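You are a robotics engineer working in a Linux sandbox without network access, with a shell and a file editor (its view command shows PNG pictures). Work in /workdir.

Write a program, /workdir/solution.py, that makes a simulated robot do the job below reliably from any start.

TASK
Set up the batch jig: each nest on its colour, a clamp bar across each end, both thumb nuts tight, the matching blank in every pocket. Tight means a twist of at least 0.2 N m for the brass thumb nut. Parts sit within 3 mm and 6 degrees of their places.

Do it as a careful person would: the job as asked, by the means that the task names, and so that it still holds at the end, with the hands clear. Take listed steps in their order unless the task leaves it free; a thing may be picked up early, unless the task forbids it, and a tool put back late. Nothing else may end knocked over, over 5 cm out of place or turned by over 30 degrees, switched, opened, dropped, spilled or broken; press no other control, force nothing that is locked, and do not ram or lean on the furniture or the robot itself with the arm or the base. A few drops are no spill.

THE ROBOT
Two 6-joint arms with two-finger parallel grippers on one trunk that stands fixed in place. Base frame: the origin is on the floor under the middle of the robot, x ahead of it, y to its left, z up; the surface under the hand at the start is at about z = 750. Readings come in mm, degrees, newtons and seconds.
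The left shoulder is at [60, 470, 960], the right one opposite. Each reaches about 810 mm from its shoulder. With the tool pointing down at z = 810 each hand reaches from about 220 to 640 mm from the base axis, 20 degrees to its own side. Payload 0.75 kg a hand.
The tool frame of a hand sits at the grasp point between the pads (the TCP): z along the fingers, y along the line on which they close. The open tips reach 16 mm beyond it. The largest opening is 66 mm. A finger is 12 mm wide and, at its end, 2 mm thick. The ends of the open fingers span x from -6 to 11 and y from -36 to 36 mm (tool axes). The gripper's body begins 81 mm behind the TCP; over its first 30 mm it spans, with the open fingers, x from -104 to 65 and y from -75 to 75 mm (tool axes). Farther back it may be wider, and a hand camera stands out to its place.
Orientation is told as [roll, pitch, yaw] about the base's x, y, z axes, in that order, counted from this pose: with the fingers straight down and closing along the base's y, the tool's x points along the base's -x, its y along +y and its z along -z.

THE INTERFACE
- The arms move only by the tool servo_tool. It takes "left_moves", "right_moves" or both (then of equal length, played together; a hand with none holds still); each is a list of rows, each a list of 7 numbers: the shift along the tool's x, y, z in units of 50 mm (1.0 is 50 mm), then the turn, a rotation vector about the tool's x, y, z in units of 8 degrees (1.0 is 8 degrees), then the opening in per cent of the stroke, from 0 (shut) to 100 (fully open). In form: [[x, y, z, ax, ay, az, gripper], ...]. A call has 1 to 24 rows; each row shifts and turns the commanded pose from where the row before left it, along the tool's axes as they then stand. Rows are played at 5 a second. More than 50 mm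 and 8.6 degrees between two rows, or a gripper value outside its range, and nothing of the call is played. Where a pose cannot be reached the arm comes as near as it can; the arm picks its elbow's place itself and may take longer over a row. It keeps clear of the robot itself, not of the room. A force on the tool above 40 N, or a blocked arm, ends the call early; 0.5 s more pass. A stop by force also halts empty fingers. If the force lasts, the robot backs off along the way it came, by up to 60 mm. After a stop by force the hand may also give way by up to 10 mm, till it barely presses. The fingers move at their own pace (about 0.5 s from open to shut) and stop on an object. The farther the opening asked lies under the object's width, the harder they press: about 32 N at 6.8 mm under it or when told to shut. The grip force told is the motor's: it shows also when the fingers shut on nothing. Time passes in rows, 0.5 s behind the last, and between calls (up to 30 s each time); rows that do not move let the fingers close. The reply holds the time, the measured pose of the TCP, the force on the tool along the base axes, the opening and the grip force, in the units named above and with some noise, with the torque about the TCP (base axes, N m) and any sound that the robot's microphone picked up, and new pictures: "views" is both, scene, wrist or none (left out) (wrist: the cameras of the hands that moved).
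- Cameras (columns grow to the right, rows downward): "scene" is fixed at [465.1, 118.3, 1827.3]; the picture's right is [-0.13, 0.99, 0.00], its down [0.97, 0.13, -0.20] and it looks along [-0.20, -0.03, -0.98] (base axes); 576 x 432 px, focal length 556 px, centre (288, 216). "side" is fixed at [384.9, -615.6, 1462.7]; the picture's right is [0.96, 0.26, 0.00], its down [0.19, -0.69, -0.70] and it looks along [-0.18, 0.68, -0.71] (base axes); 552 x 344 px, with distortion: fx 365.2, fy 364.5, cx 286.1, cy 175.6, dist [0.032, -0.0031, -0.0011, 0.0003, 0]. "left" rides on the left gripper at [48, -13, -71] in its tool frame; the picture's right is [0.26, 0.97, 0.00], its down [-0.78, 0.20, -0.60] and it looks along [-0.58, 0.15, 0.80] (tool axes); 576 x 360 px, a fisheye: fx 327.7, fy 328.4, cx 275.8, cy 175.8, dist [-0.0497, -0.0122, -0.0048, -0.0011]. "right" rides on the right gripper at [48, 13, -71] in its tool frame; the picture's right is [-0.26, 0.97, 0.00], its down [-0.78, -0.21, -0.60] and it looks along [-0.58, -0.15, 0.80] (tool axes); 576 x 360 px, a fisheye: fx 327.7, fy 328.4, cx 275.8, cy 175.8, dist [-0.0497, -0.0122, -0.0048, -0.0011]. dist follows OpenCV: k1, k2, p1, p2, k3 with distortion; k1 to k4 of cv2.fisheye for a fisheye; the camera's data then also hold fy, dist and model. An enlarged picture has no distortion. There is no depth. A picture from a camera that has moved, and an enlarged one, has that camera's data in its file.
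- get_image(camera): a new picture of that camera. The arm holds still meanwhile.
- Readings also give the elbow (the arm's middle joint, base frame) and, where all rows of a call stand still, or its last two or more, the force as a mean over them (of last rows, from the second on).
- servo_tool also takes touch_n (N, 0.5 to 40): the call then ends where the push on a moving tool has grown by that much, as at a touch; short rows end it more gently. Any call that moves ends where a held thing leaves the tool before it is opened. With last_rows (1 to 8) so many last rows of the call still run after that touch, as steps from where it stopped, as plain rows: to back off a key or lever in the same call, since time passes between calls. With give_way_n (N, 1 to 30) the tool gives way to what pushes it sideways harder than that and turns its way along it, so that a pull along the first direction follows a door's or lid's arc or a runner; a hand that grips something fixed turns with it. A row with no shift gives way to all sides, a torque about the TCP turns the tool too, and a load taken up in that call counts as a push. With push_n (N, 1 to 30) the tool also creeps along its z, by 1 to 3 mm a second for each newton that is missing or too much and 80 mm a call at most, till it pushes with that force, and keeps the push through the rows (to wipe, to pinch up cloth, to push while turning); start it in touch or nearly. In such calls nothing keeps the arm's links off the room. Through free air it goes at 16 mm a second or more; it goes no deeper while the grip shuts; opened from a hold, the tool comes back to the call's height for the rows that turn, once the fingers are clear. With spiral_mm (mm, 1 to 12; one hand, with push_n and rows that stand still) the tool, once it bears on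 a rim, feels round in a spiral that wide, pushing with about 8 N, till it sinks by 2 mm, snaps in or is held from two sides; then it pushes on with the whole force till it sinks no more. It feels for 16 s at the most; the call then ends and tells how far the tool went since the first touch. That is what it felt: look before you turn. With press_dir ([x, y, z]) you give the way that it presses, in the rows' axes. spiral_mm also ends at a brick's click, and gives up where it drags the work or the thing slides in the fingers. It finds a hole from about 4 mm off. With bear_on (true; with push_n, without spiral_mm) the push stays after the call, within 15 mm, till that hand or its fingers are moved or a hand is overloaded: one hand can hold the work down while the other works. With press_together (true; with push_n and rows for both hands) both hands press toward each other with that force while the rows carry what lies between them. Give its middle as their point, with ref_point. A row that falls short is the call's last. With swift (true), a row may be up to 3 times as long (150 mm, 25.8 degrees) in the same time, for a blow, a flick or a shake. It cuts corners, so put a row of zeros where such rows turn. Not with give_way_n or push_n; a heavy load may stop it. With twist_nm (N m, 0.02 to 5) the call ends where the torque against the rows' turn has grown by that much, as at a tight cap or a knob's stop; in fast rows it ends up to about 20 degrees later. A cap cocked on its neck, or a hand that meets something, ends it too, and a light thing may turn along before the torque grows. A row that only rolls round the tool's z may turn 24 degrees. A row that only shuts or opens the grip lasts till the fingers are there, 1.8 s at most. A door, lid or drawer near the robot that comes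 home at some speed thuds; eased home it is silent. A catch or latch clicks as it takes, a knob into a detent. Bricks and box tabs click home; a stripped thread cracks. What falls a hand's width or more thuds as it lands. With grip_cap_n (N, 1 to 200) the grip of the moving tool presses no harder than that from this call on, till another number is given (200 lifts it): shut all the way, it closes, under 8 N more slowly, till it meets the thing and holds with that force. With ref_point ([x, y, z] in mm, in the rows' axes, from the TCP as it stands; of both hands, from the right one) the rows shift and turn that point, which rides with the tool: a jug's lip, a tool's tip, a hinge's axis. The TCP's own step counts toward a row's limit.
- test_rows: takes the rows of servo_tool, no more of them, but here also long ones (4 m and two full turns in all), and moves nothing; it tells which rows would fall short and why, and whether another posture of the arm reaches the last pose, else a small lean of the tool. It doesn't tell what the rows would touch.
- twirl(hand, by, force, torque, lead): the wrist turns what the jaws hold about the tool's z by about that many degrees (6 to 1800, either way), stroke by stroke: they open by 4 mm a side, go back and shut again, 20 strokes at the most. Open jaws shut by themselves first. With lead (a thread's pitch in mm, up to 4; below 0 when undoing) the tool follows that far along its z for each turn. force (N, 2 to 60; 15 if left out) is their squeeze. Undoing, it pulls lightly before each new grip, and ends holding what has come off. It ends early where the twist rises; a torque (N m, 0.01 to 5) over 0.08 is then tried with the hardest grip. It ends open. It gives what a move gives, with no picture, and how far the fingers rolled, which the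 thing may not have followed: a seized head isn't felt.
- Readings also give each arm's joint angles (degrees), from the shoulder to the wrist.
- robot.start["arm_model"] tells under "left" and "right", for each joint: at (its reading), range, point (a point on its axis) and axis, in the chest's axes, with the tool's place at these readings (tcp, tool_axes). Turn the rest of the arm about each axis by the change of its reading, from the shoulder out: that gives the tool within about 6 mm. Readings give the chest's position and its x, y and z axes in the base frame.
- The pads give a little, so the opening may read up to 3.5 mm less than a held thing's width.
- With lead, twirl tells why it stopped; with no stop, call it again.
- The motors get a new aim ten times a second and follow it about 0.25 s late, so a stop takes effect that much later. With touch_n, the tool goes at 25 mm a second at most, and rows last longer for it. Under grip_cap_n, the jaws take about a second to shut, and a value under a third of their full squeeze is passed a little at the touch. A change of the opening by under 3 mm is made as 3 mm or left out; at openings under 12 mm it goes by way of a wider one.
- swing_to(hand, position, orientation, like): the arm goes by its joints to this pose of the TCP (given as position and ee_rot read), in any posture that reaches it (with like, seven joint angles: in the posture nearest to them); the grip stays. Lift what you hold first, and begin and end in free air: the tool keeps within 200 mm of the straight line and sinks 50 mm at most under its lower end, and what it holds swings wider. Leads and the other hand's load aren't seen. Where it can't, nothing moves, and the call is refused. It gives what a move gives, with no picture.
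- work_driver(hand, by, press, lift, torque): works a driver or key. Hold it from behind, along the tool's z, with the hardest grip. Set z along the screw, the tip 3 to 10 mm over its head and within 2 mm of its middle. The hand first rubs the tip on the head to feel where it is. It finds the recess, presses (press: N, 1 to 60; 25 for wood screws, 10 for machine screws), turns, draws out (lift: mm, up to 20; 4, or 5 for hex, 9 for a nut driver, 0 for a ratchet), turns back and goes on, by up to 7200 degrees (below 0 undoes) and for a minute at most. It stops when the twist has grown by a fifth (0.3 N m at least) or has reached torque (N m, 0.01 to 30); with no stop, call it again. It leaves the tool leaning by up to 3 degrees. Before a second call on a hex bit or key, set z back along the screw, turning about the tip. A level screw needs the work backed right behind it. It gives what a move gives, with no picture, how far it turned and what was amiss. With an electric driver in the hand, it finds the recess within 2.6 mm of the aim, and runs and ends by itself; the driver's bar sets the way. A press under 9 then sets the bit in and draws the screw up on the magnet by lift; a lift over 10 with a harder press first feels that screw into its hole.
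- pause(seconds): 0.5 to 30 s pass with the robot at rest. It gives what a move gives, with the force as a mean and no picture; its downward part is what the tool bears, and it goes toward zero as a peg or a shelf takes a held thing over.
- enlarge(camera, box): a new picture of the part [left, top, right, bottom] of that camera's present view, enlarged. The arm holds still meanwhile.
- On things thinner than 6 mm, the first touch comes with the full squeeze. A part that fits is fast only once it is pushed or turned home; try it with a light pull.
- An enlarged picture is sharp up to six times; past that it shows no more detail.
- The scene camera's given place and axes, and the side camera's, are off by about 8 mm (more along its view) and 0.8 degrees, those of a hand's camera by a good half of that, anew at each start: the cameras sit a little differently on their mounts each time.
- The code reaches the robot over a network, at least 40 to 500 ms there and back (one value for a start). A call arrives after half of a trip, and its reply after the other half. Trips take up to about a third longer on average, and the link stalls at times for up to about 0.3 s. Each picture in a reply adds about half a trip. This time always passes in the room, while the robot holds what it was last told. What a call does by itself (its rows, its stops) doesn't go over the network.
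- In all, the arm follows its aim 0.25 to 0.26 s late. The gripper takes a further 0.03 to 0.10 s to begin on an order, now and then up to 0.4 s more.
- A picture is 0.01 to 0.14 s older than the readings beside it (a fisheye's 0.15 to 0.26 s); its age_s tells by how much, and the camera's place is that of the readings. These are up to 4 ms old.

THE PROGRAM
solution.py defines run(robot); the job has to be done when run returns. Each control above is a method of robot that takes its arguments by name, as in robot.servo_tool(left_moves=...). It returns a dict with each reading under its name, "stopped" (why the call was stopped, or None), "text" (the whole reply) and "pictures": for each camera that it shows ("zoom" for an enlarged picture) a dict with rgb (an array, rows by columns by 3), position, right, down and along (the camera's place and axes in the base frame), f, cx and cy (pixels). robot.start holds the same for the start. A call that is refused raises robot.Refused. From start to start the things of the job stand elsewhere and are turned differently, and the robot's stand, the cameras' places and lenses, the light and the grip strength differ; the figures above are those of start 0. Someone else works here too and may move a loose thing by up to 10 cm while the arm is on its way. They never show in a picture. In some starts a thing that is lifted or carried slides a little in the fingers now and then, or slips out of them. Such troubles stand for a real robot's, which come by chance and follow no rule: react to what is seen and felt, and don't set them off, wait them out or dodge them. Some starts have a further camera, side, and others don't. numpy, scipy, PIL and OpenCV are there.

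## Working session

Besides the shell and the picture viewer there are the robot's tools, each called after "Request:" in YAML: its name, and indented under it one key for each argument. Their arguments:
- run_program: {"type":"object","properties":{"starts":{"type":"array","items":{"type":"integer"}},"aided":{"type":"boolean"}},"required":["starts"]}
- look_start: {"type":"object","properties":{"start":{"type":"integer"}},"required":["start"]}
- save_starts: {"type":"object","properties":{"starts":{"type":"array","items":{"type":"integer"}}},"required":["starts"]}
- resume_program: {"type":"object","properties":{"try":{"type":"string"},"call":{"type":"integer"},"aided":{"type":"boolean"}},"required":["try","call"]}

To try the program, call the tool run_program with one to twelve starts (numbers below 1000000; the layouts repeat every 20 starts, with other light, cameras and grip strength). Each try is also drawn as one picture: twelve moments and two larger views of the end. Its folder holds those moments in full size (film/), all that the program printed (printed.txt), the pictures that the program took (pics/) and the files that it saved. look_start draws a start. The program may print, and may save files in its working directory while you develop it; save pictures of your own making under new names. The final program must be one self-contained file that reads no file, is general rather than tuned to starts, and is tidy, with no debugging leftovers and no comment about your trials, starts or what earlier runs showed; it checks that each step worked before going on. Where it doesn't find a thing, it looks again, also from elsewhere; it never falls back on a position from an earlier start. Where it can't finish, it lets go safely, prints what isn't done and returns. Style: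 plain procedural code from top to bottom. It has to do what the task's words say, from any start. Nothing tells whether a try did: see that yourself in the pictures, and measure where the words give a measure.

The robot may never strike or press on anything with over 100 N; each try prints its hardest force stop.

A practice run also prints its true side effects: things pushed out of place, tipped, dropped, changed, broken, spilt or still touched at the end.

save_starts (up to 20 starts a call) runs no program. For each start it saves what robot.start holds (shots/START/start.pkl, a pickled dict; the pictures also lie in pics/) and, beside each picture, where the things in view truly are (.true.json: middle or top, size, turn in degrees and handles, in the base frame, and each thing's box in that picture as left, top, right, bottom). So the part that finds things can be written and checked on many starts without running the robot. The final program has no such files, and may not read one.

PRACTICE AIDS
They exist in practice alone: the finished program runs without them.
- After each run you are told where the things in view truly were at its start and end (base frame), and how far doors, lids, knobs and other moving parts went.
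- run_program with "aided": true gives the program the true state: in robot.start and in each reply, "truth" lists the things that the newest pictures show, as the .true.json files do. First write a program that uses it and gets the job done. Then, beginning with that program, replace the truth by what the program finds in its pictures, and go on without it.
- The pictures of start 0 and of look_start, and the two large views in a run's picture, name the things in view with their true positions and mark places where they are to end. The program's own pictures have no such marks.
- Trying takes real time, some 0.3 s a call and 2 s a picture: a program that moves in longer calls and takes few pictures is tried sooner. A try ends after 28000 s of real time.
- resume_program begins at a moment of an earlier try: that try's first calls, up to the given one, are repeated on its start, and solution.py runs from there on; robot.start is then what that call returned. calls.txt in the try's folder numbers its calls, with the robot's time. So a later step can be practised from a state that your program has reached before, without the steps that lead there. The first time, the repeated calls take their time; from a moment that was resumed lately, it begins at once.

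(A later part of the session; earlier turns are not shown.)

```bash
cd /workdir; cat src/g_plan.py src/h_handle.py
```

```text
# ---------------------------------------------------------------- choosing arm and grip

HOVER = 42.0
LEANS = (0, 8, -8, 16, -16, 23, -23, 29, -29, 35, 40)
STEEP = (45, -45, 90, -90, 135, -135, 180)      # for parts that have fallen over
SPARE = 14.0    # how much wider than a part the fingers open


def grip_pose(name, lean, offset):
    """The tool's pose in the frame of a part that it grips, leaning about the closing line.
    A nut is taken on the tool's axis, the rest in the middle of the pads. A hexagon that
    lies on a flat can only be taken across its corners."""
    if lean in STEEP:
        return (turn('z', 30 * (name == 'hexagon')) @ shift(z=KINDS[name].height - KINDS[name].pinch * 0.7)
                @ turn('y', -lean) @ DOWN @ shift(-PAD, 0, -9))
    height = KINDS[name].pinch + 5 * abs(np.sin(np.radians(lean))) + 2 * np.cos(np.radians(lean))
    return (shift(offset if lean >= 0 else -offset, 0, height) @ turn('y', -lean) @ DOWN
            @ shift(0 if name == 'nut' else -PAD, 0, -14))


def alike(name, pose):
    """The poses in which a part looks and fits the same."""
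    ends = [pose]
    if tilt(pose) > 45 and name != 'nut':
        ends.append(pose @ shift(z=KINDS[name].height) @ turn('x', 180))
    return [end @ turn('z', a) for end in ends for a in range(0, 360, KINDS[name].symmetry or 15)]


def nearest_alike(name, pose, like):
    """The same pose of a part, turned by its symmetry to come nearest to the other."""
    angle, step = heading(inv(like) @ pose), KINDS[name].symmetry
    return pose @ turn('z', -(step * np.round(angle / step) if step else angle))


def strain(q):
    """How awkward a posture is: a stretched arm, a straight or a twisted wrist."""
    return ((max(0, 42 - q[2]) / 20) ** 2 + (max(0, q[1] - 60) / 4) ** 2 + (max(0, 40 - abs(q[4])) / 18) ** 2
            + (q[3] / 110) ** 2 + 0.5 * (q[4] < 0) + (q[5] / 450) ** 2 + (max(0, abs(q[5]) - 150) / 15) ** 2)


def stances(world, name, pose, gap, without, leans=LEANS, lift=0.0, cants=(0,), spare=0):
    """For each arm and grip, the best way to have the hand on a part that lies at this pose,
    or within spare of it. A hand that is canted sideways tips the part into line as it shuts."""
    maps = [height_map(world, margin, without) for margin in (2 + spare, 6, 12)]
    points, table = hand_points(gap), {}
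    for arm, lean, offset in itertools.product(world.arms, leans, KINDS[name].offsets):
        grip, options = grip_pose(name, lean, offset), []
        if norm(shoulder(arm.side)[:2] - pose[:2, 3]) > 645 + 3.5 * abs(lean) - offset:
            continue
        for way, cant in itertools.product(alike(name, pose), cants):
            take = shift(z=abs(cant) / 5) @ turn('x', cant) @ grip
            tool = shift(z=lift) @ way @ take
            if tool[2, 2] < -0.6 and abs(tool[2, 1]) < 0.45:
                options += [(strain(q) + 30 * tool[2, 1] ** 2 + world.doubt * world.dice.random(), way, take, tool, q)
                            for q in postures(arm, tool) if q[1] < 66 - spare / 2 and q[2] > 22 + spare and abs(q[4]) > 14 + spare]
        for cost, way, take, tool, q in sorted(options, key=lambda option: option[0]):
            key, hand = (arm.name, lean, offset), apply(tool, points)
            if key in table and table[key].cost < cost:
                break
            high = [h for h in postures(arm, shift(z=HOVER + 18 + 5 * spare) @ tool) if abs(h - q).max() < 45]
            if high and headroom(maps[0], hand) > 0 and off_stand(arm, q, points):
                cost += sum(p for p, m in zip((1.0, 0.3), maps[1:]) if headroom(m, hand) < 0)
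                if key not in table or cost < table[key].cost:
                    table[key] = Record(arm=arm, key=key, cost=cost, pose=way, grip=grip, take=take, joints=q)
    return table


def release_height(world, seat):
    """A nest next to a seated one is let go above it, and slides down its pins."""
    beside = [s for s in world.seats if s.part and 'nest' in s.name and apart(s.pose, seat.pose) < 50]
    return 10.5 if 'nest' in seat.name and beside else seat.entry - 0.5 if seat.name == 'nut' else 0.0


def seat_stances(world, seat):
    return stances(world, seat.name, world.jig.pose @ seat.pose, KINDS[seat.name].width + 5, [],
                   lift=release_height(world, seat))


def part_stances(world, part, pose=None):
    steep = STEEP if part.astray and tilt(part.pose) > 45 else ()
    cramped = pose is None and not part.seat and part.pose[0, 3] < STAND_EDGE + 90
    return stances(world, part.name, part.pose if pose is None else pose, KINDS[part.name].width + SPARE,
                   [part], steep or LEANS, cants=(0, 10, -10) if cramped else (0,), spare=0 if pose is None else 3)


def best_move(start, end, care):
    """The cheapest grip that serves at both ends; care weighs the end."""
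    moves = [Record(cost=start[key].cost + care * (end[key].cost + min(abs(key[1]) / 32, 1.3) ** 2
                                                   + (key[2] / 36) ** 2), start=start[key], end=end[key])
             for key in start if key in end]
    return min(moves, key=lambda move: move.cost, default=Record(cost=np.inf))


def stretch(name, pose):
    """How far the wrist that is worse off has to reach for a part; a hand leans along a long one."""
    leans = (-120, 120) if KINDS[name].symmetry == 180 else (0,)
    return max(min(norm((shoulder(side) - apply(pose, np.array([lean, 0, 0])))[:2]) for lean in leans)
               for side in (1, -1))


def free_spots(world, part, count, rest=np.eye(4), beyond=0):
    """Bare places among the job's things, those that both arms reach best first."""
    heights, (low, high) = height_map(world, 12, [part]), world.bounds
    points, spots = outline_points(bodies(part.name, shift(z=0.5) @ rest)), []
    symmetry = 360 if 45 < tilt(rest) < 135 else KINDS[part.name].symmetry
    angles = range(0, symmetry or 1, 45 if symmetry in (90, 360) else 15 if symmetry == 180 else 30)
    places = [(shift(x, y, TABLE) @ turn('z', angle), angle) for angle in angles
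              for x in np.arange(low[0], high[0], 12) for y in np.arange(low[1], high[1], 12)]
    for pose, angle in sorted(places, key=lambda place: stretch(part.name, place[0])):
        body = apply(pose, points)
        if (body[:, :2] > low).all() and (body[:, :2] < high).all() and headroom(heights, body) > 0 \
                and stretch(part.name, pose) > beyond and all(a != angle or apart(other, pose) > 35 for other, a in spots):
            spots.append((pose, angle))
            if len(spots) == count:
                break
    return [pose @ rest for pose, _ in spots]


def route(world, part, start, ends, rest=np.eye(4)):
    """The first move of a part on its way to one of the ends, which are (seat, stances):
    straight there, or to a spot on the table from which another grip takes it on."""
    best = min((Record(move=best_move(start, end, 2), part=part, seat=seat) for seat, end in ends),
               key=lambda step: step.move.cost)
    best.cost = best.move.cost
    if best.cost > 3 + 3 * part.astray:
        for spot in free_spots(world, part, 48 if part.astray or KINDS[part.name].height < 20 else 20, rest):
            between = part_stances(world, part, spot)
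            first = best_move(start, between, 0.5)
            cost = 2.5 + first.cost + min(best_move(between, end, 2).cost for _, end in ends)
            if cost < best.cost and norm(to_six(inv(part.pose) @ nearest_alike(part.name, spot, part.pose))) > 12:
                best = Record(cost=cost, move=first, part=part, seat=None)
    return best


def route_to_table(world, part, beyond=0):
    ends = [(None, part_stances(world, part, spot)) for spot in free_spots(world, part, 24, beyond=beyond)]
    return route(world, part, part_stances(world, part), ends or [(None, {})],
                 KINDS[part.name].rests[:1 + part.astray][-1])


def possible_steps(world, seats):
    """Moves in the order in which they are preferred: to stand a fallen part up again, to fill
    the hardest seat, and to make room where parts pass from one arm to the other."""
    loose = [part for part in world.parts if not part.seat]
    yield from (route_to_table(world, part) for part in loose if part.astray)
    ends = sorted(((seat, seat_stances(world, seat)) for seat in seats),
                  key=lambda end: -best_move(end[1], end[1], 2).cost)
    for seat, end in ends:
        options = [(part, part_stances(world, part)) for part in loose
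                   if part.name == seat.name and not part.astray and end]
        for part, start in sorted(options, key=lambda option: best_move(option[1], end, 2).cost):
            yield route(world, part, start, [(seat, end)])
    if any(part.name == seat.name for part in loose for seat in seats):
        yield from (route_to_table(world, part, 700) for part in sorted(loose, key=lambda p: stretch(p.name, p.pose))
                    if stretch(part.name, part.pose) < 660)


def plan(world, seats):
    for step in possible_steps(world, seats):
        if step.cost < np.inf:
            return step
    raise Trouble('no %s can be found and brought to its place' % seats[0].name)


# ---------------------------------------------------------------- taking and putting down

def locate(world, arm, part):
    """Find a loose part under the hand; tells whether it still lies where it was thought to."""
    view, old = past_hand(arm, hand_view(arm)), part.pose
    if part.astray:
        found = [judge(view, part.name, shift(x, y) @ old, [3] * 6, assembly(world), 6)
                 for x, y in itertools.product((-4, 0, 4), repeat=2)]
    else:
        others = [p for p in world.parts if p is not part and not p.seat]
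        found = [judge(view, part.name, f.pose, (3, 3, 1, 0.5, 0.5, 3))
                 for f in sightings(view, part.name, old[:2, 3] - 20, old[:2, 3] + 20, 3, others)]
    best = max(found, key=lambda f: f.score, default=None)
    if not best or best.score < (0.42 if part.astray else 0.5):
        raise Trouble('the %s is not where it was' % part.name)
    part.pose = nearest_alike(part.name, best.pose, old)
    return apart(part.pose, old) < 8 and abs(heading(inv(old) @ part.pose)) < 8


def grips(arm, name):
    return -3 < arm.gap - KINDS[name].width < 4.5


def pick(world, part, stance):
    """Lift a part; gives False, with the hand empty, if it has been moved."""
    arm, opening = stance.arm, KINDS[part.name].width + SPARE
    park_arms(world, but=arm)
    set_gap(arm, opening)
    part.pose = stance.pose
    travel(world, arm, raised(arm, stance.joints, HOVER))
    if not locate(world, arm, part):
        return False
    tool = part.pose @ stance.take
    depth = outline_points(bodies(part.name, part.pose))[:, 2].max() - apply(tool, hand_points(0))[:, 2].min()
    approach(arm, shift(z=min(depth + 4, 30)) @ tool, 1.3)
    if lower(arm, tool) > 3:
        raise Trouble('something is in the way of the fingers at the %s' % part.name)
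    world.handled.add(part.name)
    set_gap(arm, 0)
    if not grips(arm, part.name):
        set_gap(arm, opening)
        raise Trouble('the fingers missed the %s' % part.name)
    miss = (inv(tool) @ tool_pose(arm))[:3, 3] * [1, 0, 1]
    arm.held, arm.origin = part, stance
    arm.hold = arm.taken = shift(*-miss) @ inv(stance.grip)
    rise(arm, HOVER)
    return True


def measure_hold(world, arm, view):
    """How the part sits in the fingers, unless something on the jig hides it. It has slid or swung
    between the pads only if that explains the picture clearly better than the way it was taken."""
    name, tool = arm.held.name, view.pose @ inv(arm.mount)
    if not grips(arm, name):
        raise Trouble('the %s has slipped' % name)
    if hidden(view, outline_points(bodies(name, tool @ arm.hold)), assembly(world)).mean() > 0.2:
        return

    def attempt(hold, play):
        return fit(view, bodies(name, tool @ hold), tool @ hold, play, fingers(tool, arm.gap))

    best = attempt(arm.taken, (1, 0.4, 1.5, 0.5, 0.5, 0.5))
    if best.share < 0.8:
        slides = [attempt(shift(PAD + x, 0, 14 + z) @ turn('y', a) @ shift(-PAD, 0, -14) @ arm.taken,
                          (2, 0.5, 2, 0.7, 3, 0.7))
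                  for x, z, a in itertools.product((-3, 3), (-3, 1, 5), (-7, 0, 7))]
        gains = [min(1, f.count / (best.count + 1)) * (f.share - 0.3) - (best.share - 0.3) for f in slides]
        if max(gains) > 0.15:
            best = slides[np.argmax(gains)]
            arm.taken = inv(tool) @ best.pose
    if best.share < 0.4:
        raise Trouble('the %s does not show in the fingers' % name)
    arm.hold = inv(tool) @ best.pose


def let_go(arm, spare):
    """Open, and leave the part where it is."""
    part = arm.held
    part.pose, arm.held = tool_pose(arm) @ arm.hold, None
    set_gap(arm, arm.gap + 1 + spare)
    rise(arm, HOVER)


def put_down(world, stance):
    """Set the held part on a bare place; the table straightens one that has swung in the fingers."""
    arm, part, tool = stance.arm, stance.arm.held, stance.pose @ stance.grip
    travel(world, arm, raised(arm, stance.joints, HOVER))
    approach(arm, shift(z=12) @ tool, 3)
    for z in (3, -2, -5):
        if lower(arm, shift(z=z) @ tool) > 1.5:
            break
    if tool_pose(arm)[2, 3] > tool[2, 3] + 11:
        raise Trouble('something lies where the %s was to go' % part.name)
    let_go(arm, SPARE - 4)
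    part.astray = tilt(stance.pose) > 45
    part.pose = stance.pose if part.astray else level(part.pose, TABLE)


def set_aside(world, arm):
    """Get rid of the held part, so that it can be taken anew; failing a better spot, where it was."""
    name, key = arm.held.name, arm.origin.key
    options = (stances(world, name, spot, KINDS[name].width + SPARE, [arm.held], key[1:2]).get(key)
               for rest in KINDS[name].rests for spot in free_spots(world, arm.held, 40, rest))
    park_arms(world, but=arm)
    put_down(world, next(filter(None, options), arm.origin))
```

```bash
cd /workdir; cat src/b_shapes.py src/c_vision.py
```

```text
# ---------------------------------------------------------------- shapes

def polygon(corners, across):
    a = 2 * np.pi * np.arange(corners) / corners
    return across / 2 * np.c_[np.cos(a), np.sin(a)]


def circle(diameter):
    return polygon(40 if diameter > 15 else 16, diameter)


def hexagon(across_flats):
    return polygon(6, across_flats / np.cos(np.pi / 6))


def rectangle(length, width):
    return np.array([[1, -1], [1, 1], [-1, 1], [-1, -1]]) * [length / 2, width / 2]


def layer(outline, z):
    return np.c_[outline, np.full(len(outline), z)]


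def edge_samples(a, b, face1, face2, step):
    """Rows of point, direction and the two face normals along the edge from a to b."""
    count = int(np.ceil(norm(b - a) / step))
    points = a + np.outer((np.arange(count) + 0.5) / count, b - a)
    return np.hstack([points, np.tile(np.r_[(b - a) / norm(b - a), face1, face2], (count, 1))])


def solid(corners, step=2.0, marks=(), fillet=0.5):
    """A convex body; marks are the outlines of holes and prints on its top."""
    hull = ConvexHull(corners)
    normals, edges = hull.equations[:, :3], []
    for f, k in itertools.product(range(len(normals)), range(3)):
        g = hull.neighbors[f, k]
        if g > f and normals[f] @ normals[g] < 0.999:
            a, b = corners[np.delete(hull.simplices[f], k)]
            inset = 0.29 * fillet * (normals[f] + normals[g]) * (normals[f] @ normals[g] < 0.3)
            edges.append(edge_samples(a - inset, b - inset, normals[f], normals[g], step))
    up = np.array([0, 0, 1.0])
    for outline in marks:
        ring = layer(outline, corners[:, 2].max())
        edges += [edge_samples(a, b, up, 0 * up, step) for a, b in zip(ring, np.roll(ring, -1, 0))]
    return Record(corners=corners, planes=np.unique(hull.equations.round(4), axis=0),
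                  edges=np.vstack(edges))


def prism(outline, low, high, **more):
    return solid(np.vstack([layer(outline, low), layer(outline, high)]), **more)


def patches(colour, xs, ys, z):
    return colour, layer(np.array(list(itertools.product(xs, ys)), float), z)


def kind(solids, paint, symmetry, height, width=0, pinch=0, offsets=(0,), fallen=()):
    """symmetry: the turn that leaves it the same; width: across the grip; pinch: the height
    of the finger tips over its foot; offsets: where along its length it may be taken;
    fallen: the other ways in which it can lie."""
    return Record(solids=solids, paint=paint, symmetry=symmetry, height=height, width=width,
                  pinch=pinch, offsets=offsets, rests=[np.eye(4), *fallen])


def on_side(width, middle):
    return shift(z=width / 2) @ turn('y', 90) @ shift(z=-middle)


def nest_kind(colour, pocket):
    marks = [pocket + [x, 0] for x in POCKETS] + [circle(9) + [x, 0] for x in (-PIN, PIN)]
    return kind([prism(rectangle(196, 41), 0, 10, marks=marks)],
                [patches(colour, (-70, -23.5, 23.5, 70), (-14, -7, 0, 7, 14), 10)],
                180, 10, 41, 1.5, (0, -24, -45, -70))


def blank_kind(colour, outline, symmetry, width, fallen=()):
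    spots = np.linspace(-6, 6, 5)
    return kind([prism(outline, 0, 24, step=1.2)], [patches(colour, spots, spots, 24)],
                symmetry, 24, width, 12, fallen=fallen)


def jig_kind():
    half = np.array([[110.5, -8.6], [110.5, 8.6], [68, 8.6], [68, 11.8], [-68, 11.8], [-68, 8.6]])
    stripes = [np.vstack([half, -half]) + [0, y] for y in ROWS.values()]
    solids = [prism(rectangle(226, 156), 0, PLATE, marks=stripes, step=3)]
    for x, y in itertools.product((-PIN, PIN), ROWS.values()):
        top, tip = (39, 4.6) if y else (STUD, 6.4)
        rings = [layer(polygon(12, d) + [x, y], z) for d, z in ((8, PLATE), (8, top - 3), (tip, top))]
        solids.append(solid(np.vstack(rings), step=6))
    paint = [patches(colour, (-104, -97, -72, 72, 97, 104), (y - 4, y + 4), PLATE)
             for colour, y in ROWS.items()]
    return kind(solids, paint, 360, PLATE)


def nut_kind():
    head = [layer(circle(d), z) for d, z in ((26.3, 9), (26.3, 19.5), (24.1, 21))]
    solids = [solid(np.vstack(head), 1.2, [circle(8.85)], fillet=0), prism(circle(16), 0, 9)]
    return kind(solids, [('brass', layer(circle(14), 21))], 0, 21, 26, 10,
                fallen=[on_side(26, 15), shift(z=21) @ turn('y', 180)])


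TABLE = 750.0
PLATE, STUD = 14.0, 42.0                    # heights over the table
PIN, POCKETS = 84.0, (-47.0, 0.0, 47.0)     # places along a nest
ROWS = {'red': -45.0, 'green': 45.0, 'blue': 0.0}
BLANKS = {'seal': 'red', 'hexagon': 'green', 'cube': 'blue'}
KINDS = {
    'jig': jig_kind(),
    'red nest': nest_kind('red', circle(28)),
    'green nest': nest_kind('green', hexagon(25.6)),
    'blue nest': nest_kind('blue', rectangle(25, 25)),
    'bar': kind([prism(rectangle(118, 18), 0, 10,
                       marks=[circle(9.4) + [y, 0] for y in ROWS.values()])],
                [patches('black', (-33, -22, -12, 12, 22, 33), (-4, 0, 4), 10)],
                180, 10, 18, 1.5, (0, -22, -40)),
    'nut': nut_kind(),
    'seal': blank_kind('brass', circle(27), 0, 27, [on_side(27, 12)]),
    'hexagon': blank_kind('copper', hexagon(24.6), 60, 24.6, [on_side(24.6, 12) @ turn('z', 30)]),
    'cube': blank_kind('steel', rectangle(24, 24), 90, 24),
}


def bodies(name, pose):
    return [(pose, body) for body in KINDS[name].solids]


def middle(name, pose):
    return apply(pose, np.array([0, 0, KINDS[name].height / 2]))


def finger_solids():
    """The wedge and the knuckle of the finger on the +y side, at an opening of zero."""
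    wedge = np.array([[-1.6, 0, 16], [8.4, 0, 16], [-1.6, 1.6, 16], [8.4, 1.6, 16],
                      [-17.1, 4.05, -30], [17.2, 5, -30], [-17.1, 21, -30], [17.8, 21, -30]])
    profile = [(-18, -30), (18, -30), (28, -42), (32, -52), (30, -75), (-28, -75)]
    knuckle = np.array([[x, y, z] for x, z in profile for y in (4.5, 21 - (z + 30) / 3)], float)
    return [solid(wedge, 1.5, fillet=0), solid(knuckle, 5, fillet=0)]


FINGER = finger_solids()
PAD = 3.2       # the middle of the finger tips along the tool's x
HOUSING = np.vstack([solid(np.array(list(itertools.product(*box)), float), 8).edges[:, :3] for box in (
    ((-28, 28), (-76, 76), (-99, -79)), ((40, 66), (-23, 23), (-100, -72)),
    ((-110, -68), (-21, 21), (-138, -97)), ((-36, 36), (-36, 36), (-230, -99)))])


def fingers(tool, gap):
    return [(tool @ np.diag([1, side, 1, 1]) @ shift(y=gap / 2), body)
            for side in (1, -1) for body in FINGER]


def outline_points(model):
    return np.vstack([apply(pose, np.vstack([body.corners, body.edges[::2, :3]]))
                      for pose, body in model])


def hand_points(gap):
    return np.vstack([outline_points(fingers(np.eye(4), gap)), HOUSING])


# ---------------------------------------------------------------- pictures

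SWELL = 0.4    # pixels


def make_view(picture, pose=None):
    """A picture with its lens and its camera's pose; clear marks the pixels that may be used."""
    if pose is None:
        pose = frame(np.array([picture['right'], picture['down'], picture['along']]).T,
                     picture['position'])
    rgb = cv2.GaussianBlur(np.asarray(picture['rgb'], np.float32), (0, 0), 0.6)
    return Record(rgb=rgb, pose=pose, clear=np.pad(np.ones(np.array(rgb.shape[:2]) - 6, np.uint8), 3),
                  centre=np.array([picture['cx'], picture['cy']]) - 0.5,
                  focal=np.array([picture['f'], picture.get('fy', picture['f'])]),
                  fisheye=picture['dist'] if picture.get('model') == 'fisheye' else None)


def project(view, points):
    local = apply(inv(view.pose), points)
    if view.fisheye is None:
        scale = 1 / np.maximum(local[..., 2], 1e-3)
    else:
        radius = np.hypot(local[..., 0], local[..., 1]) + 1e-9
        angle = np.minimum(np.arctan2(radius, local[..., 2]), 1.2)
        scale = angle * np.polyval([*view.fisheye[3::-1], 1], angle ** 2) / radius
    return local[..., :2] * scale[..., None] * view.focal + view.centre


def in_sight(view, pixels):
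    columns, rows = np.moveaxis(np.clip(pixels.round(), 0, np.array(view.clear.shape[::-1]) - 1).astype(int), -1, 0)
    return view.clear[rows, columns] > 0


def blank_out(view, model):
    """The view without the pixels that show these near things, whose edges would mislead."""
    clear = view.clear.copy()
    for part in model:
        outline = cv2.convexHull(project(view, outline_points([part])).round().astype(np.int32))
        cv2.fillConvexPoly(clear, outline, 0)
        cv2.polylines(clear, [outline], True, 0, 5)
    return Record(**dict(vars(view), clear=clear))


def sample(view, pixels):
    return cv2.remap(view.rgb, pixels.astype(np.float32), None, cv2.INTER_LINEAR,
                     borderMode=cv2.BORDER_REPLICATE)


def hidden(view, points, screens):
    """Which points have one of the (pose, solid) screens between them and the camera."""
    covered = np.zeros(len(points), bool)
    for pose, body in screens:
        local, eye = apply(inv(pose), points), apply(inv(pose), view.pose[:3, 3])
        start = local @ body.planes[:, :3].T + body.planes[:, 3]
        end = body.planes[:, :3] @ eye + body.planes[:, 3]
        crossing = start / (start - end + 1e-9)
        enter = np.where(start > end, crossing, 0).max(1)
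        leave = np.where(start < end, crossing, 1).min(1)
        covered |= np.maximum(enter, 0) < np.minimum(leave, 1)
    return covered


def visible_edges(view, model, screens):
    """The edges of the model that the camera can see: points, directions, the way out of the
    body where they are its outline, and weights."""
    found = []
    for k, (pose, body) in enumerate(model):
        sight = apply(inv(pose), view.pose[:3, 3]) - body.edges[:, :3]
        face1, face2 = body.edges[:, 6:9], body.edges[:, 9:12]
        front1, front2 = ((sight * face).sum(1) / norm(sight, axis=1) for face in (face1, face2))
        crease = (np.minimum(front1, front2) > 0.15) & ((face1 * face2).sum(1) < 0.8)
        outward = (face1 + face2) * (front1 * front2 < 0)[:, None]
        rows = np.c_[apply(pose, body.edges[:, :3]), body.edges[:, 3:6] @ pose[:3, :3].T,
                     outward @ pose[:3, :3].T, np.where(crease, 0.5, 1)]
        rows = rows[crease | ((front1 > 0) != (front2 > 0))]
        rows = rows[in_sight(view, project(view, rows[:, :3]))]
        found.append(rows[~hidden(view, rows[:, :3], model[:k] + model[k + 1:] + screens)])
    return np.hsplit(np.vstack(found), [3, 6, 9])


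def edge_peaks(view, pixels, along, across, reach):
    """Places and strengths of the colour steps on a line across each edge point."""
    steps = np.arange(-reach - 1, reach + 1.01, 0.5)
    lines = pixels[:, None] + steps[:, None] * across[:, None]
    colours = sum(sample(view, lines + k * along[:, None]) for k in (-1.2, 0, 1.2)) / 3
    slope = norm(colours[:, 2:] - colours[:, :-2], axis=2)
    before, here, after = slope[:, :-2], slope[:, 1:-1], slope[:, 2:]
    places = steps[2:-2] + 0.25 * (before - after) / np.minimum(before - 2 * here + after, -1e-6)
    peak = (here > before) & (here >= after) & in_sight(view, lines[:, 2:-2])
    return np.where(peak, places, 0), peak * here ** 2 / (here ** 2 + 50)


def fit(view, model, pose, play, screens=(), blur=4.0):
    """Move the model, a list of (pose, solid) that rides with pose, onto the picture's edges.

    play: how far each of the six coordinates may be off, in the axes of pose; blur: how many
    pixels the edges may be off at first. A seventh coordinate lets the outline swell or shrink
    a little, as light and shadow make it. Gives the new pose, the share of the edges that was
    found, and the spread that is left."""
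    prior, now = np.diag(1 / np.square([*play, SWELL])), pose
    for width in np.geomspace(blur, 0.7, 2 + int(np.log2(blur) * 1.5)):
        moved = now @ inv(pose)
        points, ways, outward, trust = visible_edges(view, [(moved @ p, b) for p, b in model], list(screens))
        if len(points) < 12:
            return Record(pose=pose, share=0.0, count=0, spread=np.diag(np.square(play)))
        pixels = project(view, points)
        along = project(view, points + 0.05 * ways) - pixels
        along /= norm(along, axis=1)[:, None] + 1e-12
        across = along[:, ::-1] * [1, -1]
        places, strength = edge_peaks(view, pixels, along, across, np.ceil(2.5 * width))
        local = apply(inv(now), points)
        nudged = [apply(now @ from_six(0.01 * e), local) for e in np.eye(6)] + [points + 0.01 * outward]
        slopes = np.stack([((project(view, p) - pixels) * across).sum(1) / 0.01 for p in nudged], 1)
        slopes[:, 6] = np.sign(slopes[:, 6].round(3))
        step, gone = np.zeros(7), np.r_[to_six(inv(pose) @ now), 0]
        for _ in range(4):
            near = strength * np.exp(-0.5 * ((places - (slopes @ step)[:, None]) / width) ** 2)
            total = near.sum(1) + 1e-9
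            weight = trust[:, 0] * total / (total + 0.15)
            weight *= min(1, 40 / weight.sum()) / (0.5 * width) ** 2
            spread = inv(slopes.T @ (slopes * weight[:, None]) + prior)
            step = spread @ (slopes.T @ (weight * (near * places).sum(1) / total) - prior @ gone)
        now = now @ from_six(step[:6])
    match = (strength * np.exp(-0.5 * (places - (slopes @ step)[:, None]) ** 2)).max(1)
    return Record(pose=now, share=np.average(match, weights=trust[:, 0]), count=len(match), spread=spread[:6, :6])


def edge_field(rgb):
    """How clear an edge each pixel lies on, times the cosine and sine of twice its direction."""
    gx, gy = (cv2.Sobel(rgb, -1, *order, scale=1 / 8) for order in ((1, 0), (0, 1)))
    strength = (gx * gx + gy * gy).sum(2) + 40
    return np.dstack([f.sum(2) / strength for f in (gy * gy - gx * gx, -2 * gx * gy)])


def sweep(view, name, rest, low, high, headings, grain, count):
    """The likeliest poses of a thing that lies as at rest, but turned and with its middle
    between low and high, by the edge directions in a plan view at the height of its outline."""
    edges = KINDS[name].solids[0].edges
    ups = np.c_[edges[:, 6:9] @ rest[2, :3], edges[:, 9:] @ rest[2, :3]]
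    sharp = (edges[:, 6:9] * edges[:, 9:]).sum(1) < 0.9
    edges = edges[(ups.max(1) > 0.05) & (sharp | (ups.min(1) < 0.05))]
    points, ways = apply(rest, edges[:, :3]), edges[:, 3:6] @ rest[:3, :3].T
    rim = int(norm(points[:, :2], axis=1).max() / grain) + 3
    xs, ys = (np.arange(a - rim * grain, b + rim * grain, grain) for a, b in zip(low, high))
    pixels = project(view, np.dstack([*np.meshgrid(xs, ys), np.full((len(ys), len(xs)), points[:, 2].mean())]))
    field = edge_field(cv2.GaussianBlur(sample(view, pixels), (0, 0), 0.7))
    field[~in_sight(view, pixels)] = 0
    scores = []
    for angle in headings:
        spots = np.round(apply(turn('z', angle), points)[:, 1::-1] / grain).astype(int) + rim
        doubled = 2 * (np.arctan2(ways[:, 1], ways[:, 0]) + np.radians(angle))
        pattern = np.zeros((2 * rim + 1, 2 * rim + 1, 2), np.float32)
        np.add.at(pattern, tuple(spots.T), np.c_[np.cos(doubled), np.sin(doubled)])
        scores.append(cv2.matchTemplate(field, pattern, cv2.TM_CCORR))
    best, angles = np.max(scores, 0), np.asarray(headings)[np.argmax(scores, 0)]
    peaks = np.argwhere(best == cv2.dilate(best, np.ones((9, 9), np.uint8)))
    peaks = peaks[np.argsort(-best[tuple(peaks.T)])[:count]]
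    return [shift(xs[j + rim], ys[i + rim]) @ turn('z', angles[i, j]) @ rest for i, j in peaks]


# Each colour is one or more boxes of (hue, saturation, value), from low to high.
COLOURS = {
    'red': [((-20, 0.22, 0.2), (9, 1, 1))],
    'green': [((115, 0.22, 0.15), (178, 1, 1))],
    'blue': [((200, 0.38, 0.2), (245, 1, 1))],
    'black': [((120, 0, 0), (290, 0.55, 0.5)), ((-60, 0, 0), (300, 0.2, 0.5))],
    'brass': [((37, 0.2, 0.25), (80, 1, 1))],
    'copper': [((14, 0.2, 0.25), (40, 1, 1))],
    'steel': [((130, 0, 0.3), (250, 0.4, 1)), ((-60, 0, 0.3), (300, 0.15, 1))],
}


def colour_match(view, name, pose, screens=()):
    """The share of a thing's top that has the right colour; glare counts as nearly right.
    A quarter of the top has to be in view."""
    votes, count = [], 0
    if tilt(pose) > 45:
        pose = shift(*middle(name, pose)) @ shift(z=-KINDS[name].height / 2)
    for colour, spots in KINDS[name].paint:
        points = apply(pose, spots)
        rgb = sample(view, project(view, points)[None]) / 255
        hsv = cv2.cvtColor(rgb, cv2.COLOR_RGB2HSV)[0]
        hsv[:, 0] = (hsv[:, 0] + 60) % 360 - 60
        right = np.any([((hsv >= a) & (hsv <= b)).all(1) for a, b in COLOURS[colour]], 0)
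        glare = (rgb[0, :, :2] > 0.94).all(1)
        seen = in_sight(view, project(view, points)) & ~hidden(view, points, screens)
        votes += list(np.maximum(right, 0.8 * glare)[seen])
        count += len(points)
    return (sum(votes) + 0.5) / (max(len(votes), count / 4) + 1)


def judge(view, name, pose, play, screens=(), blur=3.0):
    """Fit one thing and score it by its edges and its colour."""
    result = fit(view, bodies(name, pose), pose, play, screens, blur)
    result.name, result.seat = name, None
    result.score = result.share * (0.4 + 0.6 * colour_match(view, name, result.pose, screens))
    return result


def encloses(thing, point, margin=0.0):
    """Whether the point lies in the box round a thing, widened by margin."""
    shape = KINDS[thing.name]
    half = np.r_[shape.solids[0].corners[:, :2].max(0), shape.height / 2]
    return bool((abs(apply(inv(thing.pose), point) - [0, 0, half[2]]) < half + margin + [0, 0, 3]).all())


def sightings(view, name, low, high, count, taken=(), rest=shift(z=TABLE),
              play=(5, 5, 0.5, 0.2, 0.2, 5), screens=()):
    """Places between low and high where the picture may show such a thing, best first."""
    long, lying = KINDS[name].symmetry >= 180, 45 < tilt(rest) < 135
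    headings = np.arange(0, 180 if long or lying else KINDS[name].symmetry or 1, 2.5 if long else 10)
    poses = sweep(view, name, rest, low, high, headings, 2 if long else 1, 4 * count)
    poses = [p for p in poses if not any(encloses(t, middle(name, p)) for t in taken)][:count]
    if name == 'jig' or name == 'nut' and lying:
        poses += [p @ inv(rest) @ turn('z', 180) @ rest for p in poses]
    return sorted((judge(view, name, p, play, screens) for p in poses), key=lambda f: -f.score)


def choose(found, wanted, least):
    """The best sightings that do not overlap, as many of each name as are wanted."""
    chosen = []
    for f in sorted(found, key=lambda f: -f.score):
        room = wanted.count(f.name) > [c.name for c in chosen].count(f.name)
        if room and f.score > least and not any(
                encloses(a, middle(b.name, b.pose), 5) for c in chosen for a, b in ((c, f), (f, c))):
            chosen.append(f)
    return chosen
```

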